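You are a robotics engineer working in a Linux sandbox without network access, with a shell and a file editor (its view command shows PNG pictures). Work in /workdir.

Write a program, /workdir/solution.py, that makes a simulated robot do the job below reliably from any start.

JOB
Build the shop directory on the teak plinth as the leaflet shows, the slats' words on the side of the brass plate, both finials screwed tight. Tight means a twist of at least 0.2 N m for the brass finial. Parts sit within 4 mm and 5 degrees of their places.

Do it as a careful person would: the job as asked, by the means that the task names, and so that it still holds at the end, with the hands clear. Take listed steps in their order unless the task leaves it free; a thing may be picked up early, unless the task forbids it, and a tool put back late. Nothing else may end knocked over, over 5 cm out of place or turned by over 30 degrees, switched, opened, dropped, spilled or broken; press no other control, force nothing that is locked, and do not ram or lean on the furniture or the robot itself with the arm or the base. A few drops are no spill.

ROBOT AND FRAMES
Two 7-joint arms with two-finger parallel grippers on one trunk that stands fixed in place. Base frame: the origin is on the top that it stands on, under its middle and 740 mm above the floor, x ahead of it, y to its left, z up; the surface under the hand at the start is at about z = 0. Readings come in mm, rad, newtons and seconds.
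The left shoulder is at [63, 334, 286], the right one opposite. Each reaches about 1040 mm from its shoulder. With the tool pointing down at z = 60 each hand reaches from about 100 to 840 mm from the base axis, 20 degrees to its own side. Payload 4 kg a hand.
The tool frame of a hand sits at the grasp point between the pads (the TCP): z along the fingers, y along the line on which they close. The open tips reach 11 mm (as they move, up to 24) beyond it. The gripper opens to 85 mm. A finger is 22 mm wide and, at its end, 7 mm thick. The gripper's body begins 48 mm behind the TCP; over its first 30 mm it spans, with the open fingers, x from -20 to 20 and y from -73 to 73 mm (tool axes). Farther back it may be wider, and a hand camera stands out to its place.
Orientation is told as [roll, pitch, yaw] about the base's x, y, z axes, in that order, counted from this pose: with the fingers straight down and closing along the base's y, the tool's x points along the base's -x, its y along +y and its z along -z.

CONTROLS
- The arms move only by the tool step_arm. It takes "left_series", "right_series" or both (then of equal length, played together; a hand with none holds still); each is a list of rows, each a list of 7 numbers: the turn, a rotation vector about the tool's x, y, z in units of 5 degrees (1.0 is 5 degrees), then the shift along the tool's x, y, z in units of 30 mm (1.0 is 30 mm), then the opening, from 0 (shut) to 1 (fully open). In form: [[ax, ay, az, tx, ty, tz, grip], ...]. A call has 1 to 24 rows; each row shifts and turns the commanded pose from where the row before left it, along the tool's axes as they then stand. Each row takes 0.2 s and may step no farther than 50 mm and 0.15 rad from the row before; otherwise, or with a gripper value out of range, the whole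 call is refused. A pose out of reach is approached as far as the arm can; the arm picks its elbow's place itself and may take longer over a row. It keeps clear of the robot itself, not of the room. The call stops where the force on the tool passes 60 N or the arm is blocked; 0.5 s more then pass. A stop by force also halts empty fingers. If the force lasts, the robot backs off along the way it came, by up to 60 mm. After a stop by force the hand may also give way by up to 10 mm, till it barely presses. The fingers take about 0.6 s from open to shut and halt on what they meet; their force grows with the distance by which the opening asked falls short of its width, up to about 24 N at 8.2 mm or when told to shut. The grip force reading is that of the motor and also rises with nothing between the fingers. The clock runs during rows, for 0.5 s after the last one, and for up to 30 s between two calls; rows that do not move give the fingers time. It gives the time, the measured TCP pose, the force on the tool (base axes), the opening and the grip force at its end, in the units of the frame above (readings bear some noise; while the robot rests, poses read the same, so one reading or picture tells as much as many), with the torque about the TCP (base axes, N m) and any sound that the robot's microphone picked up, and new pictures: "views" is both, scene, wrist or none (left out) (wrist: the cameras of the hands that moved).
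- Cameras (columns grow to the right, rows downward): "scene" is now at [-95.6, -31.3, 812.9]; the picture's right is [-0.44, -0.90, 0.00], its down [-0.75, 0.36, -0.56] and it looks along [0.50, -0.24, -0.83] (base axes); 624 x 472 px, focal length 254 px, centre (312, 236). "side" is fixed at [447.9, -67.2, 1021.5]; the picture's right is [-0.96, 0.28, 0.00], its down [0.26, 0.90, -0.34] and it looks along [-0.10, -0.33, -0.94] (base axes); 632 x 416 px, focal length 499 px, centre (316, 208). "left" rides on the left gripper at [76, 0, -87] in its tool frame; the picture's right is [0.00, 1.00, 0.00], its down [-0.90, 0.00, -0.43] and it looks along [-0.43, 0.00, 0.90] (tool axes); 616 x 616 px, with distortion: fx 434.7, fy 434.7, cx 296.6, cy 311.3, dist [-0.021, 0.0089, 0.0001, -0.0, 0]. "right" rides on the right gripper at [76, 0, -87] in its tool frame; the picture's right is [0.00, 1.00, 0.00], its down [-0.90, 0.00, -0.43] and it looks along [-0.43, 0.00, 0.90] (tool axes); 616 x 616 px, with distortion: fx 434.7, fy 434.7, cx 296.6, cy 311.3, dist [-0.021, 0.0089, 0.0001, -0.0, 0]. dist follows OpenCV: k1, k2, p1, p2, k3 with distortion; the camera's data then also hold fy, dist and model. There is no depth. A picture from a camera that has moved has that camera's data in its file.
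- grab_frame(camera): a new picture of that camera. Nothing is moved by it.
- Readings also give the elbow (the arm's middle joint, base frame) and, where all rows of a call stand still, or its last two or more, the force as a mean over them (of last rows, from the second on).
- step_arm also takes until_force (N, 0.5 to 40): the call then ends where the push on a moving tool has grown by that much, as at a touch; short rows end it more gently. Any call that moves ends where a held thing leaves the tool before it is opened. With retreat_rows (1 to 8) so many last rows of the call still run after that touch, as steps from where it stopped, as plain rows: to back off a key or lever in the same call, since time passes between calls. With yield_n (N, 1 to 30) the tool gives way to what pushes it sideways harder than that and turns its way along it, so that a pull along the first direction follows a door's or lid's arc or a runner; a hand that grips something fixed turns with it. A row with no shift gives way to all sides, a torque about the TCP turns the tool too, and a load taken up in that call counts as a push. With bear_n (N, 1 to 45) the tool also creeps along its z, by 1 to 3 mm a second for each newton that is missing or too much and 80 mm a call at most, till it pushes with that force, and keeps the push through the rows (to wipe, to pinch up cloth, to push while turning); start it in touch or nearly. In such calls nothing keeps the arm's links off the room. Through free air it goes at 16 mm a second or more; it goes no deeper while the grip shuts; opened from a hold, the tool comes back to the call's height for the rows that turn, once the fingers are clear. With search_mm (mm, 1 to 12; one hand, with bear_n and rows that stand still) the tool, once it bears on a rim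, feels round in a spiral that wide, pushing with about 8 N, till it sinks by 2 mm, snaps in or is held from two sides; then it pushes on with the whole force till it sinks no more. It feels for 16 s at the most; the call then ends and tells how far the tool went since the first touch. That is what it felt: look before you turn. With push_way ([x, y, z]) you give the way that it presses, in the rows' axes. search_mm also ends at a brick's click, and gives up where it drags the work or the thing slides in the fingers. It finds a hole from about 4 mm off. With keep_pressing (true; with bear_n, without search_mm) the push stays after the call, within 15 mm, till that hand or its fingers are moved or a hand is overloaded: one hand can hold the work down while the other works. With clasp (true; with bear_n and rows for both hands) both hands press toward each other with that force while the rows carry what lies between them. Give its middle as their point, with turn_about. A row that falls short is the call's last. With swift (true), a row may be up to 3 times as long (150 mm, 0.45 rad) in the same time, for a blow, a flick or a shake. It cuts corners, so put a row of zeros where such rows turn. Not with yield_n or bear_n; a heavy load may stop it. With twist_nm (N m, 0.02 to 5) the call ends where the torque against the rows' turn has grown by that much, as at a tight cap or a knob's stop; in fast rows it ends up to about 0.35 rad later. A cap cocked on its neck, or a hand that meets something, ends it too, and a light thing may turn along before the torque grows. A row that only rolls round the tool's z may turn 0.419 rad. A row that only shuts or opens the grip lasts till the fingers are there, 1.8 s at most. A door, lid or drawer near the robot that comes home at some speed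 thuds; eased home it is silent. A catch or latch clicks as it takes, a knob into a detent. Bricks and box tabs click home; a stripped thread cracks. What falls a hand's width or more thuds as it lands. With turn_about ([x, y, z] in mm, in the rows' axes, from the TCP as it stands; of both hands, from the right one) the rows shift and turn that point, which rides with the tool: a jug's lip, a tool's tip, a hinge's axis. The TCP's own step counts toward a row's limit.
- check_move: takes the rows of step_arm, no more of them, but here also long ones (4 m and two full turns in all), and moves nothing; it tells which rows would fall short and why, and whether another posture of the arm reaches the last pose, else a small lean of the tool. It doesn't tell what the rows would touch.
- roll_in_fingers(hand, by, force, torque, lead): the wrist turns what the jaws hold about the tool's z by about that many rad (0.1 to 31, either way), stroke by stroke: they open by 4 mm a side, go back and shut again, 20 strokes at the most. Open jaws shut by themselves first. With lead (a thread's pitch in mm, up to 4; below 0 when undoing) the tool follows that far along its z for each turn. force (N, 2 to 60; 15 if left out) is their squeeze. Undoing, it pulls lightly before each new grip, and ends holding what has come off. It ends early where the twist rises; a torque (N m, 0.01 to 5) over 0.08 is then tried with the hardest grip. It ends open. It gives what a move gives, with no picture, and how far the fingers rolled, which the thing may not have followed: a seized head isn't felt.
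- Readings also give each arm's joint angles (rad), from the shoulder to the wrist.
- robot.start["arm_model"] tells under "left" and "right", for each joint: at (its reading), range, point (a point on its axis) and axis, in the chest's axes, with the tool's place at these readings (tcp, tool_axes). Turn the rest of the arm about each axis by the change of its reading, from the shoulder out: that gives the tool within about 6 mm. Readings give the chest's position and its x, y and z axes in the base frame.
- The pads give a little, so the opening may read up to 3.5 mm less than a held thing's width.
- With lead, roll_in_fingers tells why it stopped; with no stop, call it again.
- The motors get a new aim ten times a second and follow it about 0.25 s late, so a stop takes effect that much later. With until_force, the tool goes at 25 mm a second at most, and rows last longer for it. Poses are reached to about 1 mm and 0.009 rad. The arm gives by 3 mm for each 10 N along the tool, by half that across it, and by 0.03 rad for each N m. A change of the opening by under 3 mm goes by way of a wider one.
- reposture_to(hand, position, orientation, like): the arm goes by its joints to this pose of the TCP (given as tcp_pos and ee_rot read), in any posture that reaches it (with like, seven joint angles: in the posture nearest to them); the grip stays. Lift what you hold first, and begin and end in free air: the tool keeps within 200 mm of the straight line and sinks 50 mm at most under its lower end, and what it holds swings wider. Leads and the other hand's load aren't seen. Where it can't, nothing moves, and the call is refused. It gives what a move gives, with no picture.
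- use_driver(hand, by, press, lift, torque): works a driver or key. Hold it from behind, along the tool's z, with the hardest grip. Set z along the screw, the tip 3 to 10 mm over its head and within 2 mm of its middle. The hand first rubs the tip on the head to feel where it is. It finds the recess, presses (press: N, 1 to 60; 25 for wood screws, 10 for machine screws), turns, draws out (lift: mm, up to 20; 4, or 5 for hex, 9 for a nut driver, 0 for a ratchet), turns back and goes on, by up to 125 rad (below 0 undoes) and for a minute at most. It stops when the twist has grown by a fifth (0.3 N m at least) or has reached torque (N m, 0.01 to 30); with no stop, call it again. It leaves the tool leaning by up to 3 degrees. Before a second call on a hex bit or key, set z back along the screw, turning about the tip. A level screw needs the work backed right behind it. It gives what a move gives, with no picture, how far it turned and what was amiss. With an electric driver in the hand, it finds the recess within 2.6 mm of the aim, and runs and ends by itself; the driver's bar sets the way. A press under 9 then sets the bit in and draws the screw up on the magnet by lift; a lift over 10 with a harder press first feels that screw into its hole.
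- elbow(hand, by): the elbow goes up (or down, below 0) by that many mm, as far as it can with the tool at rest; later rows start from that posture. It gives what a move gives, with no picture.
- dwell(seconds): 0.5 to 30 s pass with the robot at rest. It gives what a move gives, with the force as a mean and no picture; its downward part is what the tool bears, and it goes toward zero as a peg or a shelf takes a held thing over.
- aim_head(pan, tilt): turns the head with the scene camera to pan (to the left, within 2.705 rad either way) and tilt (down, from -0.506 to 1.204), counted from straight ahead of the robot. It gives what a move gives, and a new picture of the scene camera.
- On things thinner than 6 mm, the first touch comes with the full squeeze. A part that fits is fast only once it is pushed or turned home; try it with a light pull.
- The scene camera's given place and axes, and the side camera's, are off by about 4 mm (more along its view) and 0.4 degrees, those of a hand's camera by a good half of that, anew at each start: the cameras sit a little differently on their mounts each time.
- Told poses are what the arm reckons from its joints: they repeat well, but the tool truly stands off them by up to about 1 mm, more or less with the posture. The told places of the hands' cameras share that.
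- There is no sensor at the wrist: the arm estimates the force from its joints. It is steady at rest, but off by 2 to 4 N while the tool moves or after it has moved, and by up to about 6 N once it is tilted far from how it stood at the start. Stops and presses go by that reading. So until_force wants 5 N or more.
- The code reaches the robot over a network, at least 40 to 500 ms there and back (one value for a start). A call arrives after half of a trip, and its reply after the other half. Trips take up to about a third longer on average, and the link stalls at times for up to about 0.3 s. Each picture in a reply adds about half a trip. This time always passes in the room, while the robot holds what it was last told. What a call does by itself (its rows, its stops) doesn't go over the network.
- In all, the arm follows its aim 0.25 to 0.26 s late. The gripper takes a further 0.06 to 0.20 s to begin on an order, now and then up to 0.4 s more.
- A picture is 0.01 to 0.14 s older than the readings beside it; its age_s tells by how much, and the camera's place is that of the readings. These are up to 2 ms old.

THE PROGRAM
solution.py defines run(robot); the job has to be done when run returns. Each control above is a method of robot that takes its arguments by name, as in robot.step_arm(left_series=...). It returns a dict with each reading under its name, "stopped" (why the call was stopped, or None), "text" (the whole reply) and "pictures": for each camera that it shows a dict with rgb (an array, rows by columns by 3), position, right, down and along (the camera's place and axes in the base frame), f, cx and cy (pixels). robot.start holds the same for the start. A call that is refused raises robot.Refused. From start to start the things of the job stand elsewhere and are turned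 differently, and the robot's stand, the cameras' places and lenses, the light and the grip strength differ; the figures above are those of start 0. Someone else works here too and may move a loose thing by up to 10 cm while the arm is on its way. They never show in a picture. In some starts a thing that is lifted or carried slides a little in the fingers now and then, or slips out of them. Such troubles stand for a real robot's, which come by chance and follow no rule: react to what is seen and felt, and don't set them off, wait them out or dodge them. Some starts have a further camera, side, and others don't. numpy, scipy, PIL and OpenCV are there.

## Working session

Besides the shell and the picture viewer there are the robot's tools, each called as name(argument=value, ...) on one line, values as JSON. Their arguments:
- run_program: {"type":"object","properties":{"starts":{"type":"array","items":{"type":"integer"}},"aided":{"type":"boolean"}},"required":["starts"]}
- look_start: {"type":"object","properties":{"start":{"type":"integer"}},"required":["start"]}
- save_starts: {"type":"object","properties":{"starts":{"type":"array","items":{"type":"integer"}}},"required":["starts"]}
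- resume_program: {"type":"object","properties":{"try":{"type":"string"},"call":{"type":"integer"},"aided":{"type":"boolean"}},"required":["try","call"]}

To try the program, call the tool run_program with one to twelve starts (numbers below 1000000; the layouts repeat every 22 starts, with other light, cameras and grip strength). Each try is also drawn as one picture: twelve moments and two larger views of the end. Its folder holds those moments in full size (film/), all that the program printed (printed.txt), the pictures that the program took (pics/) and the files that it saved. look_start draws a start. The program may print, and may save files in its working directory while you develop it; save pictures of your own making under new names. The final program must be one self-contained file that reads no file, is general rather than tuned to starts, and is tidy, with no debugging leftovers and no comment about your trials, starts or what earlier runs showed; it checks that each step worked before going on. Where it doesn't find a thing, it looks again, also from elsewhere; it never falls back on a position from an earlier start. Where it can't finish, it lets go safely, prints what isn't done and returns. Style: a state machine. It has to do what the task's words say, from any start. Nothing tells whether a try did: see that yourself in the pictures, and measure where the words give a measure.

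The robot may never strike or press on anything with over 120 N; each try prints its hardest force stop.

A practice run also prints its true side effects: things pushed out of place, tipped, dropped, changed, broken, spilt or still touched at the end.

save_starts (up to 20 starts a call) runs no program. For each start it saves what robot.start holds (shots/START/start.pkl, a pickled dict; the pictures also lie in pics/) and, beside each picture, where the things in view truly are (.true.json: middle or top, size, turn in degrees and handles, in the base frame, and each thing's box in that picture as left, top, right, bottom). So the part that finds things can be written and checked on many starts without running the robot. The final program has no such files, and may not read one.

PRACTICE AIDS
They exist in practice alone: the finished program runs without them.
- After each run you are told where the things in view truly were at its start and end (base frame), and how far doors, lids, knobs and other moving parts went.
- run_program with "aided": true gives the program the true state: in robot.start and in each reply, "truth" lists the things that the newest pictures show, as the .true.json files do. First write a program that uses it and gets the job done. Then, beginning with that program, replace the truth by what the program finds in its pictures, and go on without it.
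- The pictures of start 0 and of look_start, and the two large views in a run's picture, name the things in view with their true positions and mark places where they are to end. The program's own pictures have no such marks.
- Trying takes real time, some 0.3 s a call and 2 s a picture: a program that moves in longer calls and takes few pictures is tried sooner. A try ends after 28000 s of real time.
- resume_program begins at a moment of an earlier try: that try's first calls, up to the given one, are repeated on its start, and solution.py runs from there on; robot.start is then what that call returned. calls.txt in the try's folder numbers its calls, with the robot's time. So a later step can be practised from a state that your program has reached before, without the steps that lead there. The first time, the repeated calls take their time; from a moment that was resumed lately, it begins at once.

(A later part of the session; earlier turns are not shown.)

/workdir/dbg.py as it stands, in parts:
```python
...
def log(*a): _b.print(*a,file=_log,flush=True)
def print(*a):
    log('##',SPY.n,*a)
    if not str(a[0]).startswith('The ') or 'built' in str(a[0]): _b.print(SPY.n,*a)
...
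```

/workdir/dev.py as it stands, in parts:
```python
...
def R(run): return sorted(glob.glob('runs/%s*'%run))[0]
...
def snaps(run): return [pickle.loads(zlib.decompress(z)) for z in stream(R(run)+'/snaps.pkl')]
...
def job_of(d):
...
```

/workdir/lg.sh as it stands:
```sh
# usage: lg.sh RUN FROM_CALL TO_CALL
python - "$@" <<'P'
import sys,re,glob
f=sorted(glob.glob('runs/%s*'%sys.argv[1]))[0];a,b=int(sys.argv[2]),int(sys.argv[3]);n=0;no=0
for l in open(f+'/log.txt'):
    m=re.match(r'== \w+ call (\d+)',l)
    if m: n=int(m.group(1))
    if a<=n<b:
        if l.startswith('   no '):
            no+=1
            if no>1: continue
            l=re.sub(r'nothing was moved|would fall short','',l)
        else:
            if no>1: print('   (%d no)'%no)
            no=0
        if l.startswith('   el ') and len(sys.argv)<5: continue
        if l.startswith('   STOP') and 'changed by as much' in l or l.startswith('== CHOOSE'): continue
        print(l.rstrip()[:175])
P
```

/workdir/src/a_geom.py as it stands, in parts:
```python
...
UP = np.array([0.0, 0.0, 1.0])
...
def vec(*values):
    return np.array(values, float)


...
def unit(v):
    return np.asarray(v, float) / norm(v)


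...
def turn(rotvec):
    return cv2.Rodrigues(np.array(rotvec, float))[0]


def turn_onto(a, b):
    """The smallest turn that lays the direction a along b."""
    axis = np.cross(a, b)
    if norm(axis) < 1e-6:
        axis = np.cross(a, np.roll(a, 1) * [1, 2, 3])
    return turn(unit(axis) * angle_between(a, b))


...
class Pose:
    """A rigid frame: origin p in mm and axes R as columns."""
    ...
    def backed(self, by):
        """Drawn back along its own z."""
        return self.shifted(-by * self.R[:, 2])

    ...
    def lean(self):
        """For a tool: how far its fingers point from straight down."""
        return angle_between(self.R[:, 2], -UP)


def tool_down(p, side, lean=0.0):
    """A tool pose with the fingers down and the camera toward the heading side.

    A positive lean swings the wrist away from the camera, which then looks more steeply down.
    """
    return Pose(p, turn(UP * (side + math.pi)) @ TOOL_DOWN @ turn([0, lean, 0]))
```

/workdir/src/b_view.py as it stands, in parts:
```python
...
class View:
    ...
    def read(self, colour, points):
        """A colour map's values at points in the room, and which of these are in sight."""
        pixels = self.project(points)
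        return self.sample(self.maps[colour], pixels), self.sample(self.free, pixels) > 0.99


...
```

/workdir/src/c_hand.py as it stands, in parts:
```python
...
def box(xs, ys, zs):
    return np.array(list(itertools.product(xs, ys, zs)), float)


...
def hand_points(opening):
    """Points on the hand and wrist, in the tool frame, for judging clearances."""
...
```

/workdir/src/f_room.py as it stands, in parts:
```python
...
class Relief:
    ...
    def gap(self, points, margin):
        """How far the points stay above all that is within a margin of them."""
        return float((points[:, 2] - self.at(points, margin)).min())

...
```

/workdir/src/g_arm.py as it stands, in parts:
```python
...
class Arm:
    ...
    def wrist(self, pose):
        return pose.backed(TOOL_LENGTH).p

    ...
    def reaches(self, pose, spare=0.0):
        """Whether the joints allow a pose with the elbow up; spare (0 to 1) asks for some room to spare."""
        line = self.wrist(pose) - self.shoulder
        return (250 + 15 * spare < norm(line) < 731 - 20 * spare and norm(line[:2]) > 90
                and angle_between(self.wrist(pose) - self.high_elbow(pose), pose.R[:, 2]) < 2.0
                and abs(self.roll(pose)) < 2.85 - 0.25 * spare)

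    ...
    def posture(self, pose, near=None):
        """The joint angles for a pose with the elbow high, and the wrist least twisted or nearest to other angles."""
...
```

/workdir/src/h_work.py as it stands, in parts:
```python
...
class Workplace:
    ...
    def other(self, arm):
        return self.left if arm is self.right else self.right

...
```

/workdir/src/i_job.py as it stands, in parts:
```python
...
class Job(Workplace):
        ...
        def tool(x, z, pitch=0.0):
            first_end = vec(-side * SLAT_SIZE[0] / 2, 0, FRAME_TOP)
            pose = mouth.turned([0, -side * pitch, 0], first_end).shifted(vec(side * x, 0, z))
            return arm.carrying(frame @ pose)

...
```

```bash
cd /workdir && cat > t62.py <<'E'
import glob,re
for f in sorted(glob.glob('runs/02[1258]*/log.txt')):
    L=open(f).read().split('\n== ')
    for s in L:
        if s.startswith('REGRASP') and 'slat' in s.split('\n')[0]:
            pk=re.search(r'pick (\w+) .*grasp (\[.*\]) lean(\d+)',s);w=re.search(r'picked \d+ ([\d.]+)',s);put=re.search(r'put (\w+) (.*)',s)
            if pk and w and float(w.group(1))>20:
                els=[l for l in s.split('\n') if l.startswith('   el ')]
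                j5=max(abs(float(re.findall(r'-?\d+\.',l.split('[')[-1])[4])) for l in els) if els else -1
                print(f[5:-8],s.split('\n')[0][8:30],'giver',pk.group(1),pk.group(2),'| put',put and put.group(1),put and put.group(2)[-12:],'nos',s.count('   no '),'hopF',len(re.findall(r'hop \d+ \w+ False',s)),'maxj5',j5,'TROUBLE' if 'Trouble' in s else '')
E
python t62.py
```

```text
021_start43 call 499 t=918 cpu=26  giver right [ 42.  -21.3   0. ] | put left 0.0 +z lean0 nos 0 hopF 0 maxj5 70.0 
022_start30 call 576 t=755 cpu=30  giver right [33.7 22.8  0. ] | put left 0.0 +z lean0 nos 0 hopF 0 maxj5 164.0 
025_start29 call 528 t=924 cpu=25  giver right [-42.   21.3  -0. ] | put left 0.0 +z lean0 nos 2 hopF 1 maxj5 105.0 
025_start34 call 324 t=563 cpu=19  giver right [-42.  -21.3  -0. ] | put left 0.0 +z lean0 nos 6 hopF 0 maxj5 51.0 
025_start42 call 459 t=873 cpu=23  giver right [-33.6 -22.9  -0. ] | put left 0.0 +z lean0 nos 5 hopF 2 maxj5 160.0 
028_start224 call 385 t=619 cpu=20  giver right [ -0.  -21.3   0. ] | put right 0.0 -y lean0 nos 120 hopF 0 maxj5 25.0 
028_start224 call 649 t=692 cpu=25  giver right [-33.6 -22.9  -0. ] | put None None nos 17 hopF 0 maxj5 122.0 
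028_start224 call 728 t=812 cpu=31  giver right [-45.2 -13.1  -0. ] | put left 0.0 +z lean0 nos 1 hopF 1 maxj5 153.0 
028_start239 call 546 t=930 cpu=29  giver left [ 57.9 -22.2   0. ] | put right 0.0 +z lean0 nos 8 hopF 3 maxj5 115.0 
```

```bash
cd /workdir && cat > t63.py <<'E'
from dev import *
for run,call in (('028_start224',649),('028_start239',546)):
  d=[d for d in snaps(run) if d['n']==call and d['state']=='REGRASP'][0];job=job_of(d);slat=job.part
  relief=job.room.relief(without=[slat])
  for giver in job.arms:
    taker=job.other(giver)
    for sx,sy in itertools.product((1,-1),(1,-1)):
        along=vec(0,-sy,0);x=vec(sx,0,0);gives=Pose((42*sx,21.3*sy,0),np.column_stack([x,np.cross(along,x),along]))
        takes=tool_down((-46*sx,0,23),math.pi*(sx>0))
        res=[]
        for share in (0.5,0.3,0.7):
          attitude=turn_onto(-unit(math.sin(share*math.pi/2)*gives.R[:,2]+math.cos(share*math.pi/2)*takes.R[:,2]),UP)
          for place,yaw in itertools.product(box(range(200,520,60),range(-240,100,60),(110,170,230,290,350,410)),range(24)):
            pose=Pose(place,turn(UP*yaw*math.pi/12)@attitude);hands=(giver,pose@gives),(taker,pose@takes)
            apart=unit(giver.wrist(pose@gives)-taker.wrist(pose@takes))@unit(giver.shoulder-taker.shoulder)
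            if apart<0.5 or not all(arm.reaches(way,1) for arm,tool in hands for way in(tool,tool.backed(60))): continue
            if not all(relief.gap(way@hand_points(50),25)>20 for arm,tool in hands for way in(tool,tool.backed(60))): continue
            q=np.array([arm.posture(way) for arm,tool in hands for way in(tool,tool.backed(60))])
            res.append((share,place[2],(q[:,5]*np.cos(q[:,4])).min(),abs(q[:,4]).max(),abs(q[:,6]).max(),apart,*place[:2]))
        res=np.array(res);ok=res[(res[:,2]>0.2)&(res[:,3]<1.0)]
        print(run,giver.side,sx,sy,'all',len(res),'plain by z',[[int(((ok[:,0]==s)&(ok[:,1]==z)).sum()) for z in(110,170,230,290,350,410)] for s in(.5,.3,.7)],'min j7 %.2f'%ok[:,4].min(),ok[ok[:,0]==.5][:1])
E
python t63.py
```

```text
028_start224 left 1 1 all 296 plain by z [[0, 0, 0, 24, 33, 6], [0, 0, 0, 0, 0, 0], [2, 5, 23, 44, 40, 5]] min j7 0.11 [[   0.5   290.      0.28    0.88    2.05    0.98  200.   -240.  ]]
028_start224 left 1 -1 all 712 plain by z [[0, 0, 0, 39, 80, 55], [0, 0, 0, 0, 0, 0], [1, 3, 12, 47, 58, 33]] min j7 0.29 [[   0.5   290.      0.22    0.72    2.46    0.98  200.   -240.  ]]
028_start224 left -1 1 all 712 plain by z [[0, 0, 0, 39, 80, 55], [0, 0, 0, 0, 0, 0], [1, 3, 12, 47, 58, 33]] min j7 0.29 [[   0.5   290.      0.22    0.72    2.46    0.98  200.   -240.  ]]
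028_start224 left -1 -1 all 296 plain by z [[0, 0, 0, 24, 33, 6], [0, 0, 0, 0, 0, 0], [2, 5, 23, 44, 40, 5]] min j7 0.11 [[   0.5   290.      0.42    0.94    2.03    0.9   200.   -240.  ]]
028_start224 right 1 1 all 287 plain by z [[0, 0, 0, 24, 34, 7], [1, 4, 22, 43, 37, 3], [0, 0, 0, 0, 0, 0]] min j7 0.11 [[   0.5   290.      0.43    0.93    2.06    0.9   200.   -240.  ]]
028_start224 right 1 -1 all 730 plain by z [[0, 0, 0, 42, 86, 60], [1, 4, 11, 48, 58, 32], [0, 0, 0, 0, 0, 0]] min j7 0.30 [[   0.5   290.      0.22    0.7     2.43    0.98  200.   -240.  ]]
028_start224 right -1 1 all 730 plain by z [[0, 0, 0, 42, 86, 60], [1, 4, 11, 48, 58, 32], [0, 0, 0, 0, 0, 0]] min j7 0.30 [[   0.5   290.      0.22    0.7     2.43    0.98  200.   -240.  ]]
028_start224 right -1 -1 all 287 plain by z [[0, 0, 0, 24, 34, 7], [1, 4, 22, 43, 37, 3], [0, 0, 0, 0, 0, 0]] min j7 0.11 [[   0.5   290.      0.28    0.88    2.07    0.98  200.   -240.  ]]
028_start239 left 1 1 all 377 plain by z [[0, 0, 0, 21, 47, 26], [0, 0, 1, 2, 2, 2], [0, 0, 13, 23, 30, 5]] min j7 0.12 [[   0.5   290.      0.28    0.88    2.07    0.98  200.   -240.  ]]
028_start239 left 1 -1 all 494 plain by z [[0, 0, 0, 20, 64, 50], [0, 0, 2, 2, 2, 0], [0, 0, 2, 18, 35, 22]] min j7 0.30 [[   0.5   290.      0.22    0.72    2.46    0.98  200.   -240.  ]]
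028_start239 left -1 1 all 494 plain by z [[0, 0, 0, 20, 64, 50], [0, 0, 2, 2, 2, 0], [0, 0, 2, 18, 35, 22]] min j7 0.30 [[   0.5   290.      0.22    0.72    2.46    0.98  200.   -240.  ]]
028_start239 left -1 -1 all 377 plain by z [[0, 0, 0, 21, 47, 26], [0, 0, 1, 2, 2, 2], [0, 0, 13, 23, 30, 5]] min j7 0.12 [[   0.5   290.      0.43    0.94    2.06    0.91  200.   -240.  ]]
028_start239 right 1 1 all 362 plain by z [[0, 0, 0, 21, 47, 26], [0, 0, 11, 22, 29, 2], [0, 0, 1, 2, 2, 2]] min j7 0.14 [[   0.5   290.      0.43    0.93    2.08    0.91  200.   -240.  ]]
028_start239 right 1 -1 all 504 plain by z [[0, 0, 0, 24, 65, 51], [0, 0, 2, 18, 35, 22], [0, 0, 2, 3, 3, 1]] min j7 0.30 [[   0.5   290.      0.22    0.7     2.43    0.98  200.   -240.  ]]
028_start239 right -1 1 all 504 plain by z [[0, 0, 0, 24, 65, 51], [0, 0, 2, 18, 35, 22], [0, 0, 2, 3, 3, 1]] min j7 0.30 [[   0.5   290.      0.22    0.7     2.43    0.98  200.   -240.  ]]
028_start239 right -1 -1 all 362 plain by z [[0, 0, 0, 21, 47, 26], [0, 0, 11, 22, 29, 2], [0, 0, 1, 2, 2, 2]] min j7 0.14 [[   0.5   290.      0.29    0.88    2.08    0.98  200.   -240.  ]]
```

```bash
cd /workdir && grep "hop [0-9]* left False" runs/028_*/log.txt | head -20; echo; grep -c "hop [0-9]* left True" runs/028_*/log.txt | paste -s;  grep "hop [0-9]* right False" runs/028_*/log.txt | wc -l; grep "DRAW BACK\|AFRESH\|REFUSED" runs/028_*/log.txt | cut -c1-200 | head -20; sh lg.sh 028_start234 690 735 x | cut -c1-200 | tail -45
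```

```text
runs/028_start221/log.txt:   hop 231 left False [185.2  -5.4  53.7] lean0
runs/028_start224/log.txt:   hop 765 left False [ 427.9 -247.9   55.8] lean0
runs/028_start224/log.txt:   hop 775 left False [160.4 218.8 470. ] lean0
runs/028_start234/log.txt:   hop 230 left False [ -94.7 -169.3  101.7] lean0
runs/028_start234/log.txt:   hop 242 left False [ 245.  -125.1   54.3] lean0
runs/028_start234/log.txt:   hop 462 left False [ -53.4 -172.2  101.7] lean0
runs/028_start234/log.txt:   hop 474 left False [ 245.  -125.1   53.5] lean0
runs/028_start238/log.txt:   hop 406 left False [305.8  54.2  54.3] lean0
runs/028_start239/log.txt:   hop 214 left False [ -53.4 -124.7  101.7] lean0
runs/028_start239/log.txt:   hop 226 left False [ 305.  -124.6   54.3] lean0
runs/028_start239/log.txt:   hop 458 left False [160.  219.1 470. ] lean0
runs/028_start239/log.txt:   hop 557 left False [ -13.6 -190.    98.2] lean20
runs/028_start239/log.txt:   hop 568 left False [ 103.5 -165.6  170.8] lean45
runs/028_start239/log.txt:   hop 581 left False [160.  219.1 470. ] lean0

runs/028_start220/log.txt:23	runs/028_start221/log.txt:37	runs/028_start222/log.txt:17	runs/028_start224/log.txt:22	runs/028_start225/log.txt:25	runs/028_start226/log.txt:23	runs/028_start229/log.txt:25	runs/028_start231/log.txt:23	runs/028_start234/log.txt:34	runs/028_start235/log.txt:20	runs/028_start238/log.txt:22	runs/028_start239/log.txt:45
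0
runs/028_start234/log.txt:   REFUSED 233 reposture_to it found no way there; nothing moved
== SCREW call 710 t=1160 cpu=27 first finial
   TEXT 711 fingers rolled: 3.822
   TEXT 711 strokes: 3
   el 711 roll right tcp [  21. -446.  242.] roll18 elbow [  92. -166.  672.] swivel -2 [-103.  -23.    4.  136.    1.   68.   17.]
   rolled 711 [  21.  -446.2  242.2] 39.2 [-0.1 -0.5 -0. ]
   el 712 step right tcp [  21. -447.  238.] roll103 elbow [  13. -155.  665.] swivel -16 [-77. -26.  18. 137.   8.  68.  87.]
   TEXT 713 right hand out of reach, approached as far as the arm can: row 1
   el 713 elbo right tcp [  21. -447.  239.] roll103 elbow [  73. -162.  671.] swivel -5 [-96. -24.   7. 137.   3.  67.  99.]
   TEXT 714 fingers rolled: 3.595
   TEXT 714 strokes: 3
   el 714 roll right tcp [  21. -447.  238.] roll76 elbow [  53. -159.  670.] swivel -8 [-89. -24.  10. 137.   5.  67.  68.]
   rolled 714 [  21.  -447.1  238.5] 39.7 [-0.1 -0.3 -0. ]
   el 715 step right tcp [  20. -447.  239.] roll103 elbow [  24. -156.  667.] swivel -14 [-80. -25.  16. 137.   7.  68.  89.]
   TEXT 716 right hand out of reach, approached as far as the arm can: row 1
   el 716 elbo right tcp [  21. -447.  239.] roll103 elbow [ 105. -171.  673.] swivel 1 [-108.  -23.    1.  136.    0.   67.  105.]
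   TEXT 717 fingers rolled: 3.595
   TEXT 717 strokes: 3
   el 717 roll right tcp [  20. -447.  238.] roll16 elbow [  91. -165.  672.] swivel -2 [-103.  -24.    3.  137.    2.   66.   16.]
   rolled 717 [  20.5 -446.6  237.9] 39.7 [-0.2 -0.4  0. ]
   el 718 step right tcp [  21. -447.  239.] roll104 elbow [  12. -155.  666.] swivel -17 [-76. -26.  18. 137.   8.  68.  87.]
   TEXT 719 right hand out of reach, approached as far as the arm can: row 1
   el 719 elbo right tcp [  21. -447.  239.] roll104 elbow [  60. -160.  671.] swivel -8 [-92. -24.  10. 137.   4.  67.  97.]
   TEXT 720 fingers rolled: 3.613
   TEXT 720 strokes: 3
   el 720 roll right tcp [  21. -448.  248.] roll73 elbow [  66. -158.  670.] swivel -7 [-94. -24.   9. 135.   3.  69.  67.]
   rolled 720 [  20.7 -447.8  248.1] 85.1 [-0.3 -0.2 -0. ]
   TEXT 721 right hand out of reach, approached as far as the arm can: row 1 (row 1: the arm would meet the robot's body; short by 5.0 mm and 0.017 rad)
   el 721 step right tcp [  20. -447.  244.] roll73 elbow [  65. -159.  670.] swivel -7 [-93. -24.   9. 136.   4.  68.  67.]
## 721 Trouble: the right arm did not get where it should (it fell short).
== RECOVER call 721 t=1286 cpu=27 first finial
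   el 722 step left tcp [160. 219. 470.] roll0 elbow [-33. 447. 679.] swivel -0 [ 49. -21.   1.  92.   0. 108.   1.]
   el 723 step right tcp [  20. -447.  244.] roll73 elbow [  65. -159.  670.] swivel -7 [-93. -24.   9. 136.   4.  68.  67.]
== FIND_PLINTH call 723 t=1287 cpu=27 first finial
   el 726 step right tcp [ -47. -546.  237.] roll-18 elbow [  53. -334.  707.] swivel 0 [-104.    1.   15.  120.   -2.   66.  -15.]
   el 728 step right tcp [ -33. -540.  235.] roll-48 elbow [  57. -319.  706.] swivel -1 [-105.   -2.   18.  123.   -6.   64.  -44.]
   el 729 repo right tcp [ -33. -540.  235.] roll-48 elbow [  57. -319.  706.] swivel -1 [-105.   -2.   18.  123.   -6.   64.  -44.]
   view 97 call 730 right [ -32.8 -540.5  234.9] lean9 roll-48
   el 731 repo right tcp [ -33. -540.  235.] roll-48 elbow [  57. -319.  706.] swivel -1 [-105.   -2.   18.  123.   -6.   64.  -44.]
   el 734 step right tcp [  67. -512.  250.] roll42 elbow [  40. -268.  701.] swivel 0 [-77.  -9.   1. 127.   7.  69.  41.]
   el 736 step right tcp [ 104. -515.  235.] roll72 elbow [  24. -266.  700.] swivel 1 [-65. -10.  -2. 130.   9.  62.  69.]
   view 98 call 737 right [ 104.1 -514.7  235.1] lean9 roll72
  fit plinth [  35.3 -527.9   19.5] y-79.3 t0.0 +z m0.74 from [  35.8 -527.7   19.5] y-79.6 t0.0 +z TRUE d[-0.7  0.1 -0.5] y-79 t0
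```

```bash
cd /workdir && sh lg.sh 028_start221 630 760 | cut -c1-170 | grep -v "TEXT.*strokes\|out of reach" | head -90
```

```text
== FIT call 630 t=1143 cpu=25 first finial
  pick right first finial grasp [ 0.   0.  14.5] lean0
   view 90 call 635 right [  92.7 -817.8   86.1] lean0 roll-13
   push 638 [  93.6 -817.4   26.8] short 0.3 F [-1.7  0.9  1.5]
  picked 640 26.9
   view 91 call 646 right [ 101.  -471.5  271.5] lean0 roll112
   stud [0.7 0.8 0. ]
   push 648 [ 126.6 -491.1  237. ] short 8.2 F [-2.3  0.2  0.7]
   peck touch [ 120.  -457.2  246. ]
   steered 652 foot cam-0.08 side0.06 dz4.1
   push 653 [ 120.2 -458.1  242.8] short 3.7 F [-1.4 -0.3  1.9] foot cam-0.50 side-0.76 dz-3.2
   pecked True
== SCREW call 653 t=1181 cpu=25 first finial
   TEXT 654 fingers rolled: 3.595
   rolled 654 [ 122.1 -457.8  242. ] 41.3 [-0.2 -0.2  0.1]
   TEXT 657 fingers rolled: 3.595
   rolled 657 [ 122.4 -458.4  239. ] 40.0 [-0.1 -0.2  0.1]
   TEXT 660 fingers rolled: 3.613
   rolled 660 [ 120.7 -456.9  238.3] 40.6 [-0.3 -0.1 -0.1]
   TEXT 663 fingers rolled: 3.595
   rolled 663 [ 122.3 -458.1  238.6] 40.3 [-0.4 -0.3  0.1]
   TEXT 666 fingers rolled: 3.595
   rolled 666 [ 121.2 -458.6  238.3] 40.3 [-0.1 -0.2  0.1]
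   TEXT 669 fingers rolled: 3.595
   rolled 669 [ 121.2 -458.1  238.6] 40.6 [-0.2 -0.5 -0. ]
   TEXT 672 fingers rolled: 3.613
   rolled 672 [ 119.8 -458.   238.4] 40.3 [-0.2 -0.3  0.1]
   TEXT 675 fingers rolled: 3.613
   rolled 675 [ 121.3 -457.3  237.9] 41.3 [-0.2 -0.2  0.1]
   TEXT 678 fingers rolled: 3.613
   rolled 678 [ 121.  -457.7  239.1] 40.3 [-0.1  0.  -0. ]
   TEXT 681 fingers rolled: 3.595
   rolled 681 [ 121.2 -458.3  238.9] 40.6 [-0.1 -0.1  0. ]
   TEXT 684 fingers rolled: 3.595
   rolled 684 [ 123.1 -455.8  237.7] 40.6 [ 0.  -0.3 -0.1]
   TEXT 687 fingers rolled: 3.595
   rolled 687 [ 121.6 -456.5  239.3] 40.3 [-0.2 -0.3  0.1]
   TEXT 690 fingers rolled: 3.578
   rolled 690 [ 120.9 -456.4  238.1] 40.0 [-0.3 -0.3  0.1]
   TEXT 693 fingers rolled: 3.595
   rolled 693 [ 121.1 -456.6  239.1] 39.0 [-0.2 -0.1  0.1]
   TEXT 696 fingers rolled: 3.595
   rolled 696 [ 121.2 -456.9  238.7] 39.0 [-0.2 -0.2  0.1]
## 700 Trouble: the first finial did not screw on (None).
== RECOVER call 700 t=1449 cpu=25 first finial
== FIND_PLINTH call 702 t=1451 cpu=25 first finial
   view 92 call 710 right [  64.3 -548.5  234.9] lean9 roll-69
   view 93 call 716 right [ 193.9 -502.5  234.6] lean9 roll69
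  fit plinth [ 133.9 -537.2   19.5] y-80.3 t0.0 +z m0.78 from [ 133.6 -536.9   19.5] y-80.3 t0.0 +z TRUE d[-0.1  0.8 -0.5] y-80 t0
== LOCATE call 716 t=1475 cpu=26 first finial
   view 94 call 722 right [ 122.8 -440.6  285.9] lean6 roll-31
   view 95 call 725 right [ 121.1 -456.8  321.1] lean6 roll45
  fit first finial [ 120.9 -456.5  223.1] y18.1 t0.0 +z m0.91 from [ 119.8 -456.1  222.4] y-80.3 t0.0 +z TRUE d[-0.1  0.5  1.1] y16 t0
== SCREW call 725 t=1487 cpu=27 first finial
   TEXT 730 fingers rolled: 3.595
   rolled 730 [ 120.5 -455.9  237. ] 39.0 [-0.2 -0.2  0. ]
   TEXT 733 fingers rolled: 3.595
   rolled 733 [ 121.  -456.2  238.7] 39.0 [-0.3 -0.2  0.1]
   TEXT 736 fingers rolled: 3.595
   rolled 736 [ 121.4 -457.5  239.4] 39.0 [-0.4 -0.1  0.1]
   TEXT 739 fingers rolled: 1.326
   TEXT 739 stopped: the twist at the wrist rose to the torque asked for
   STOP 739 the twist at the wrist rose to the torque asked for
   rolled 739 [ 120.1 -456.2  237.5] 39.7 [-0.3 -0.2 -0.1]
== LOCATE call 741 t=1580 cpu=27 first finial
   view 96 call 745 right [ 122.1 -440.9  285.8] lean6 roll-31
   view 97 call 748 right [ 121.3 -456.8  321.5] lean6 roll44
  fit first finial [ 120.8 -456.4  222.6] y11.9 t0.0 +z m0.91 from [ 120.1 -456.4  222.4] y-80.3 t0.0 +z TRUE d[-0.2  0.6  0.6] y13 t0
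## 748 The first finial is in place.
== LOCATE call 748 t=1589 cpu=28 second finial
   view 98 call 755 right [ 125.7 -714.6   75.1] lean6 roll-52
   view 99 call 758 right [ 108.8 -711.    75.1] lean6 roll14
  fit second finial [ 115.8 -726.3   12. ] y-5.8 t0.0 +z m0.90 from [ 114.9 -725.2   12. ] y35.1 t0.0 +z TRUE d[0.8 0.7 0. ] y-124 t0
== PLAN call 758 t=1605 cpu=28 second finial
```

```bash
cd /workdir && for s in 221 234 239 238 220; do echo $s $(grep -c "   rolled" runs/028_start$s/log.txt); done | paste -s; sh lg.sh 028_start238 385 420 x | cut -c1-170 | grep -v "out of reach" | tail -22; sh lg.sh 028_start221 215 240 x | cut -c1-170 | grep -v "out of reach" | tail -22;  sh lg.sh 028_start234 222 250 x | cut -c1-170 | grep -v "out of reach" | tail -28
```

```text
221 30	234 22	239 22	238 22	220 22
   el 406 step left tcp [  72. -154.  142.] roll55 elbow [ 74.  99. 637.] swivel 1 [ 88.  33.  -1.  93.   0.  54. -54.]
   hop 406 left False [305.8  54.2  54.3] lean0
   el 408 step left tcp [306.  54.  54.] roll4 elbow [223. 175. 642.] swivel 3 [ 45.  32.  -5. 120.   6.  27.  -8.]
   el 409 step left tcp [307.  53.  34.] roll4 elbow [234. 162. 630.] swivel 3 [ 45.  35.  -4. 121.   6.  24.  -9.]
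   push 409 [306.7  53.1  34.4] short 1.1 F [-1.7  0.1  2.8]
   el 410 step left tcp [306.  53.  33.] roll4 elbow [234. 161. 630.] swivel 3 [ 45.  35.  -4. 121.   6.  24.  -9.]
   el 411 step left tcp [306.  54.  93.] roll4 elbow [201. 201. 661.] swivel 3 [ 44.  27.  -6. 118.   5.  35.  -8.]
== LOCATE call 411 t=850 cpu=17 red slat
   el 412 repo left tcp [281.  95. 297.] roll3 elbow [ 82. 317. 706.] swivel 1 [ 43.   3.  -5. 105.   2.  72.  -3.]
   el 413 repo left tcp [160. 219. 470.] roll1 elbow [-36. 444. 679.] swivel -1 [ 48. -21.   0.  92.   0. 108.   2.]
   hop 413 left True [160.1 218.8 470. ] lean0
   el 414 step right tcp [ 362. -639.  380.] roll0 elbow [ 144. -414.  690.] swivel 1 [-42.  16.   5.  74.  -1.  90.   2.]
   el 417 step right tcp [ 399. -275.  337.] roll80 elbow [ 111. -345.  703.] swivel -7 [ -9.   8. -37.  96.  20.  82.  73.]
   el 419 step right tcp [282.  -0. 142.] roll135 elbow [ 211. -242.  669.] swivel -21 [ 33.  25. -48. 130.  74.  40.  67.]
   el 420 elbo right tcp [282.  -0. 142.] roll135 elbow [ 150. -228.  684.] swivel -9 [ 51.  19. -23. 131.  66.  29.  74.]
   el 421 repo right tcp [282.   0. 142.] roll135 elbow [ 112. -215.  687.] swivel -2 [ 68.  17.  -2. 131.  57.  22.  83.]
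   view 61 call 422 right [281.9   0.1 141.6] lean26 roll135
   el 425 step right tcp [309.   5. 144.] roll6 elbow [ 144. -192.  674.] swivel 3 [ 61.  22.  11. 113.  -8.  39.  15.]
   el 427 step right tcp [323.  10. 144.] roll-0 elbow [ 143. -186.  672.] swivel 5 [ 62.  23.  13. 112.  -9.  37.   9.]
   view 62 call 428 right [323.4  10.2 144.1] lean8 roll-0
  fit red slat [334.9  23.8  13. ] y-45.2 t0.0 +z m0.91 from [335.  25.  13.] y-45.0 t0.0 +z TRUE d[-1.1 -0.2  0. ] y-45 t0
   read red slat True [334.9  23.8  13. ] y-45.2 t0.0 +z
== LOCATE call 236 t=406 cpu=13 yellow slat
   el 237 repo left tcp [217.  57. 294.] roll-1 elbow [ 72. 318. 706.] swivel -0 [ 65.   2.   8. 107.  -3.  71.   3.]
   el 238 repo left tcp [160. 219. 470.] roll-0 elbow [-33. 448. 679.] swivel -0 [ 50. -21.   1.  92.   0. 109.   2.]
   hop 238 left True [160.1 218.9 470. ] lean0
   el 239 step right tcp [ 364. -640.  380.] roll-0 elbow [ 139. -419.  690.] swivel -1 [-46.  16.  -0.  74.   0.  90.   0.]
   el 242 step right tcp [ 386. -270.  268.] roll71 elbow [ 127. -352.  701.] swivel -7 [-13.  10. -34. 105.  13.  70.  63.]
   el 244 step right tcp [160. -29. 150.] roll142 elbow [ 186. -274.  684.] swivel -21 [ 28.  20. -64. 133.  50.  38.  94.]
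   el 245 elbo right tcp [160. -29. 150.] roll142 elbow [ 126. -274.  698.] swivel -10 [ 45.  12. -40. 133.  36.  31. 108.]
   el 246 repo right tcp [160. -29. 150.] roll142 elbow [  82. -269.  702.] swivel -2 [ 75.   9.  -6. 134.  22.  27. 123.]
   view 40 call 247 right [159.6 -28.8 150.5] lean14 roll142
   el 250 step right tcp [170. -26. 144.] roll6 elbow [  78. -242.  697.] swivel 3 [ 82.  12.  15. 130.  -8.  32.  15.]
   el 252 step right tcp [179. -22. 145.] roll0 elbow [  73. -239.  697.] swivel 4 [ 85.  12.  20. 130.  -9.  30.  10.]
   el 253 repo right tcp [178. -22. 144.] roll0 elbow [  99. -249.  697.] swivel -1 [ 68.  12.  -1. 129.   0.  30.   0.]
   view 41 call 254 right [178.5 -22.5 144.3] lean8 roll0
  fit yellow slat [183.9  -4.4  13. ] y-67.5 t0.0 +z m0.98 from [185.  -5.  13.] y-67.5 t0.0 +z TRUE d[-0.1 -0.4  0. ] y-67 t0
   read yellow slat True [183.9  -4.4  13. ] y-67.5 t0.0 +z
   push 237 [ -94.9 -168.9   41.4] short -0.3 F [0.7 0.7 0.6]
   el 238 step left tcp [ -95. -169.   42.] roll14 elbow [ 29.  20. 569.] swivel 14 [ 97.  48. -18.  89.  18.  46. -28.]
   el 239 step left tcp [ -95. -169.   82.] roll14 elbow [ 35.  38. 588.] swivel 15 [ 96.  44. -19.  88.  17.  51. -27.]
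  picked 239 6.1
  put left [ 245. -125.   13.] y-67.5 t0.0 +z lean0
   el 240 step left tcp [ -95. -169.  127.] roll14 elbow [ 41.  58. 606.] swivel 15 [ 95.  41. -20.  85.  16.  57. -26.]
   el 241 step left tcp [ -95. -169.  147.] roll14 elbow [ 43.  66. 613.] swivel 15 [ 95.  39. -21.  84.  15.  60. -25.]
   el 242 step left tcp [ -95. -169.  167.] roll14 elbow [ 44.  74. 619.] swivel 15 [ 95.  38. -21.  82.  14.  63. -25.]
   hop 242 left False [ 245.  -125.1   54.3] lean0
   el 244 step left tcp [ 245. -127.   54.] roll1 elbow [209.  85. 594.] swivel 10 [ 60.  43. -13.  96.  13.  42. -11.]
   el 245 step left tcp [ 244. -125.   34.] roll1 elbow [212.  75. 584.] swivel 9 [ 60.  45. -12.  96.  13.  40. -11.]
   push 245 [ 244.5 -125.    34.5] short 1.2 F [1.5 1.4 5.9]
   el 246 step left tcp [ 244. -125.   33.] roll1 elbow [213.  74. 583.] swivel 9 [ 60.  45. -12.  96.  13.  40. -11.]
   el 247 step left tcp [ 245. -125.   94.] roll1 elbow [201. 106. 613.] swivel 10 [ 59.  39. -14.  94.  12.  48. -10.]
== LOCATE call 247 t=387 cpu=13 yellow slat
   el 248 repo left tcp [160. 219. 470.] roll0 elbow [-36. 445. 679.] swivel -1 [ 48. -21.   0.  92.   0. 109.   2.]
   hop 248 left True [160.2 218.7 470. ] lean0
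   el 249 step right tcp [ 359. -633.  380.] roll-0 elbow [ 133. -416.  691.] swivel -2 [-47.  16.  -2.  75.   1.  90.   0.]
   el 252 step right tcp [ 296. -207.  227.] roll47 elbow [ 149. -333.  697.] swivel -13 [  3.  13. -45. 115.  21.  70.  30.]
   el 254 step right tcp [ 189. -107.  141.] roll73 elbow [ 190. -206.  667.] swivel -25 [ 46.  26. -57. 134.  52.  61.  21.]
   el 255 elbo right tcp [ 189. -107.  141.] roll73 elbow [ 183. -208.  670.] swivel -24 [ 47.  25. -55. 134.  52.  60.  22.]
   el 256 repo right tcp [ 189. -107.  141.] roll73 elbow [ 103. -219.  689.] swivel -9 [ 72.  17. -22. 135.  42.  49.  35.]
   view 40 call 257 right [ 189.  -107.4  141.2] lean26 roll73
   el 258 repo right tcp [ 189. -107.  142.] roll73 elbow [  71. -221.  692.] swivel -3 [ 87.  15.  -3. 135.  37.  45.  41.]
   el 260 step right tcp [ 232. -139.  144.] roll-0 elbow [  79. -308.  706.] swivel -1 [ 61.   4.  13. 141.  -2.  27.   1.]
   view 41 call 261 right [ 232.  -139.2  143.9] lean8 roll-0
  fit yellow slat [ 244.4 -125.9   13. ] y-67.5 t0.0 +z m0.98 from [ 245. -125.   13.] y-67.5 t0.0 +z TRUE d[-0.6 -0.9  0. ] y-68 t0
   read yellow slat True [ 244.4 -125.9   13. ] y-67.5 t0.0 +z
```

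```bash
cd /workdir && python - <<'E'
import re
L=open('runs/028_start224/log.txt').read().split('\n')
i=[k for k,l in enumerate(L) if l.startswith('   view 35 ')][0];j=[k for k,l in enumerate(L) if l.startswith('   view 38 ')][0]
print('\n'.join(l[:170] for l in L[i:j+3] if 'out of reach' not in l))
E
sh lg.sh 028_start229 400 625 | cut -c1-170 | grep -v "out of reach\|^   view\|^   hop.*True\|^   push" | head -90
```

```text
   view 35 call 187 left [  70.9 -126.3  152.9] lean8 roll-0
  fit yellow slat [  71.9 -143.5   21. ] y-80.3 t0.0 +z m0.98 from [  71.3 -145.2   21. ] y-80.3 t0.0 +z TRUE d[0.9 1.5 0. ] y-81 t0
   read yellow slat True [  71.9 -143.5   21. ] y-80.3 t0.0 +z
== PLAN call 187 t=292 cpu=12 yellow slat
   el 188 repo left tcp [160. 219. 470.] roll-0 elbow [-35. 445. 679.] swivel -1 [ 48. -21.   1.  92.   0. 109.   2.]
   hop 188 left True [160.4 218.8 470. ] lean0
   el 189 step right tcp [ 366. -639.  380.] roll0 elbow [ 150. -411.  689.] swivel 2 [-39.  17.   9.  74.  -3.  90.   3.]
== REGRASP call 189 t=298 cpu=12 yellow slat
  pick left yellow slat grasp [-20.   -0.   20.7] lean0
   el 192 repo left tcp [  69. -124.  102.] roll9 elbow [ 77.  97. 636.] swivel 2 [ 87.  34.  -2. 102.   2.  44. -10.]
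   hop 192 left True [  68.5 -123.8  101.7] lean0
   view 36 call 193 left [  68.6 -123.8  101.7] lean0 roll9
   el 194 step left tcp [  68. -124.  102.] roll9 elbow [ 77.  97. 636.] swivel 2 [ 87.  34.  -3. 102.   2.  44. -10.]
   el 195 step left tcp [  69. -123.   71.] roll9 elbow [ 78.  78. 622.] swivel 2 [ 87.  37.  -2. 103.   2.  40. -10.]
   el 196 step left tcp [  69. -124.   42.] roll9 elbow [ 79.  59. 607.] swivel 2 [ 87.  40.  -2. 105.   2.  35. -10.]
   push 196 [  68.6 -123.6   41.6] short -0.1 F [0.6 1.2 0.4] 
   el 197 step left tcp [  68. -124.   42.] roll9 elbow [ 79.  59. 607.] swivel 2 [ 87.  40.  -2. 105.   2.  35. -10.]
   el 198 step left tcp [  68. -124.   82.] roll9 elbow [ 74.  85. 628.] swivel 2 [ 88.  36.  -1. 103.   1.  41.  -9.]
  picked 198 5.9
  put left [185.  55.  13.] y-67.5 t0.0 +z lean0
   el 199 step left tcp [  69. -124.  102.] roll9 elbow [ 74.  97. 636.] swivel 2 [ 88.  34.  -1. 102.   1.  44.  -9.]
   el 200 repo left tcp [177.  74.  99.] roll-1 elbow [120. 211. 685.] swivel 0 [ 65.  18.   1. 133.  -1.  28.   3.]
   el 201 step left tcp [178.  74.  54.] roll-1 elbow [143. 165. 664.] swivel 1 [ 65.  26.   0. 137.  -1.  17.   3.]
   hop 201 left True [177.3  73.7  53.6] lean0
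   el 202 step left tcp [178.  74.  46.] roll-1 elbow [147. 156. 659.] swivel 1 [ 65.  28.   0. 137.  -1.  15.   3.]
   STOP 202 stopped in row 6 (left hand): the force on the tool changed by as much as was asked; the c
   push 202 [177.5  74.2  46.5] short 13.9 F [1.6 0.7 1.3] 
   el 203 step left tcp [178.  74.  46.] roll-1 elbow [148. 155. 658.] swivel 1 [ 65.  28.  -0. 136.  -1.  16.   3.]
   el 204 step left tcp [177.  74. 106.] roll-1 elbow [118. 220. 688.] swivel 1 [ 65.  17.  -0. 133.  -0.  30.   3.]
== LOCATE call 204 t=321 cpu=12 yellow slat
   el 205 repo left tcp [215.  96. 286.] roll-1 elbow [ 57. 345. 706.] swivel 0 [ 58.  -2.   2. 113.  -0.  69.   3.]
   el 206 repo left tcp [160. 219. 470.] roll-0 elbow [-28. 450. 679.] swivel 1 [ 52. -21.   2.  92.   1. 109.   1.]
   hop 206 left True [160.4 218.8 470. ] lean0
   el 207 step right tcp [ 366. -639.  380.] roll0 elbow [ 150. -411.  689.] swivel 2 [-39.  17.   9.  74.  -3.  90.   3.]
   el 210 step right tcp [ 401. -218.  290.] roll78 elbow [ 142. -338.  698.] swivel -8 [ -1.  12. -32.  99.  14.  74.  69.]
   el 212 step right tcp [161.  32. 150.] roll140 elbow [ 205. -223.  666.] swivel -25 [ 39.  26. -56. 123.  51.  44.  92.]
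   el 213 elbo right tcp [161.  32. 150.] roll140 elbow [ 156. -225.  682.] swivel -15 [ 50.  20. -40. 124.  41.  37. 102.]
   el 214 repo right tcp [161.  32. 150.] roll140 elbow [  95. -222.  691.] swivel -3 [ 75.  16.  -8. 125.  24.  30. 120.]
   view 37 call 215 right [161.4  31.8 149.9] lean15 roll140
   el 218 step right tcp [170.  32. 145.] roll6 elbow [  75. -197.  685.] swivel 5 [ 86.  18.  17. 120. -11.  35.  17.]
   el 220 step right tcp [179.  37. 144.] roll-0 elbow [  74. -195.  684.] swivel 6 [ 87.  19.  19. 120. -11.  34.  12.]
   el 221 repo right tcp [179.  38. 144.] roll0 elbow [ 109. -206.  685.] swivel -1 [ 71.  18.  -1. 120.  -0.  34.   1.]
   view 38 call 222 right [179.2  37.7 144.3] lean8 roll0
  fit yellow slat [185.8  55.3  13. ] y-67.2 t0.0 +z m0.88 from [185.  55.  13.] y-67.5 t0.0 +z TRUE d[-2.2  6.3  0. ] y-67 t0
   read yellow slat True [185.8  55.3  13. ] y-67.2 t0.0 +z
== LOCATE call 401 t=714 cpu=18 red slat
  fit red slat [135.8 -98.7  21. ] y-39.5 t0.0 +z m0.91 from [135.2 -97.9  21. ] y-39.1 t0.0 +z TRUE d[-1.2  1.3  0. ] y-39 t0
   read red slat True [135.8 -98.7  21. ] y-39.5 t0.0 +z
== PLAN call 409 t=731 cpu=18 red slat
== REGRASP call 412 t=739 cpu=18 red slat
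  pick left red slat grasp [ 0.   0.  20.7] lean0
  picked 421 6.0
  put left [335. 115.  13.] y-22.5 t0.0 +z lean0
   TEXT 422 heard: thud
   STOP 422 stopped in row 12 (left hand): the held thing left the tool; the commanded pose is now the
## 422 Trouble: the red slat slipped out of the fingers.
== RECOVER call 422 t=757 cpu=19 red slat
== FIND_PLINTH call 424 t=760 cpu=19 red slat
  fit plinth [ 315.4 -362.7   19.5] y-16.1 t0.0 +z m0.75 from [ 316.1 -362.6   19.5] y-16.0 t0.0 +z TRUE d[ 0.4  0.3 -0.5] y-16 t0
== LOCATE call 436 t=779 cpu=19 red slat
  fit red slat [133.9 -97.8  21. ] y-39.2 t0.0 +z m0.90 from [135.8 -98.4  15. ] y-39.5 t0.2 +z TRUE d[-1.1  1.2  0. ] y-39 t0
   read red slat True [133.9 -97.8  21. ] y-39.2 t0.0 +z
== PLAN call 444 t=798 cpu=20 red slat
== REGRASP call 447 t=805 cpu=20 red slat
  pick left red slat grasp [ 0.   0.  20.7] lean0
  picked 456 6.0
  put left [335. 115.  13.] y-22.5 t0.0 +z lean0
   TEXT 457 heard: thud
## 457 Trouble: the red slat slipped out of the fingers.
== RECOVER call 457 t=825 cpu=20 red slat
== TAKE_STOCK call 459 t=827 cpu=20 red slat
  SURVEY
  stock plinth [ 315.4 -362.7   19.5] y-16.1 t0.0 +z
  stock slat rack [177.1 -48.5   8.5] y50.3 t0.0 +z
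  stock post holder [ 622.3 -493.1   16. ] y-72.2 t0.0 +z
  stock first post [ 239.5 -340.8  102.4] y-16.1 t0.0 +z
  stock second post [ 391.3 -384.5  102.4] y163.9 t0.0 +z
  stock blue slat [ 315.4 -362.7   52. ] y-16.1 t0.0 +z
  stock yellow slat [ 315.4 -362.7   78. ] y-16.1 t0.0 +z
  stock green slat [ 315.4 -362.7  104. ] y-16.1 t0.0 +z
  stock white slat [ 315.4 -362.7  130. ] y-16.1 t0.0 +z
  stock red slat [133.8 -96.9  15. ] y-39.2 t0.0 +z
  stock black slat [217.9  -3.3  21. ] y-39.0 t0.0 +z
  stock top rail [ 510.7 -633.8    7. ] y147.7 t0.0 +z
  stock first finial [ 600.5 -615.6   12. ] y-30.3 t0.0 +z
  stock second finial [ 363.4 -566.7   12. ] y45.6 t0.0 +z
== FIND_PLINTH call 486 t=869 cpu=23 red slat
  fit plinth [ 315.5 -362.8   19.5] y-16.1 t0.0 +z m0.75 from [ 315.4 -362.7   19.5] y-16.1 t0.0 +z TRUE d[ 0.5  0.2 -0.5] y-16 t0
== LOCATE call 496 t=886 cpu=23 red slat
  fit red slat [132.9 -97.5  21. ] y-39.4 t0.0 +z m0.89 from [133.8 -96.9  15. ] y-39.2 t0.0 +z TRUE d[-1.1  0.5  0. ] y-39 t0
   read red slat True [132.9 -97.5  21. ] y-39.4 t0.0 +z
== PLAN call 503 t=904 cpu=24 red slat
== REGRASP call 506 t=911 cpu=24 red slat
  pick left red slat grasp [ 0.   0.  20.7] lean0
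  picked 515 6.0
  put left [335. 115.  13.] y-22.5 t0.0 +z lean0
== LOCATE call 521 t=944 cpu=25 red slat
  fit red slat [336.  114.5  13. ] y-22.5 t0.0 +z m0.85 from [335. 115.  13.] y-22.5 t0.0 +z TRUE d[0.  0.5 0. ] y-22 t0
   read red slat True [336.  114.5  13. ] y-22.5 t0.0 +z
== PLAN call 539 t=977 cpu=25 red slat
== FIT call 541 t=979 cpu=25 red slat
  pick right red slat grasp [36.  0. 23.] lean0
  picked 551 6.0
   load share 0.94 d [0.1 0.  0.8] [ 0.  -0.6 -0.1]
   frame d [-0.1  0.3  0. ]
== LOCATE call 563 t=1024 cpu=26 red slat
  fit red slat [ 315.3 -362.   156. ] y-16.3 t0.0 +z m0.90 from [ 315.5 -362.8  156. ] y-16.1 t0.0 +z TRUE d[ 0.3 -0.  -0. ] y-16 t0
## 572 The red slat is in place.
== LOCATE call 572 t=1039 cpu=26 black slat
  fit black slat [216.   -2.6  21. ] y-39.4 t0.0 +z m0.88 from [217.9  -3.3  21. ] y-39.0 t0.0 +z TRUE d[0.  0.4 0. ] y-39 t0
   read black slat True [216.   -2.6  21. ] y-39.4 t0.0 +z
== PLAN call 580 t=1053 cpu=26 black slat
== REGRASP call 581 t=1055 cpu=26 black slat
  pick right black slat grasp [ 0.   0.  20.7] lean0
  picked 593 6.0
  put right [335. 115.  13.] y-90.0 t0.0 +z lean0
   STOP 595 stopped in row 15 (right hand): the held thing left the tool; the commanded pose is now th
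## 595 Trouble: the black slat slipped out of the fingers.
== RECOVER call 595 t=1076 cpu=27 black slat
== FIND_PLINTH call 597 t=1079 cpu=27 black slat
  fit plinth [ 315.4 -363.    19.5] y-16.0 t0.0 +z m0.74 from [ 315.5 -362.8   19.5] y-16.1 t0.0 +z TRUE d[ 0.4  0.  -0.5] y-16 t0
== LOCATE call 613 t=1108 cpu=27 black slat
  fit black slat [309.1  94.4  15. ] y-80.4 t0.0 +z m0.88 from [334.1 114.8  15. ] y-89.9 t0.2 +z TRUE d[ 0.1 -0.6  2. ] y-80 t0
   read black slat True [309.1  94.4  15. ] y-80.4 t0.0 +z
```

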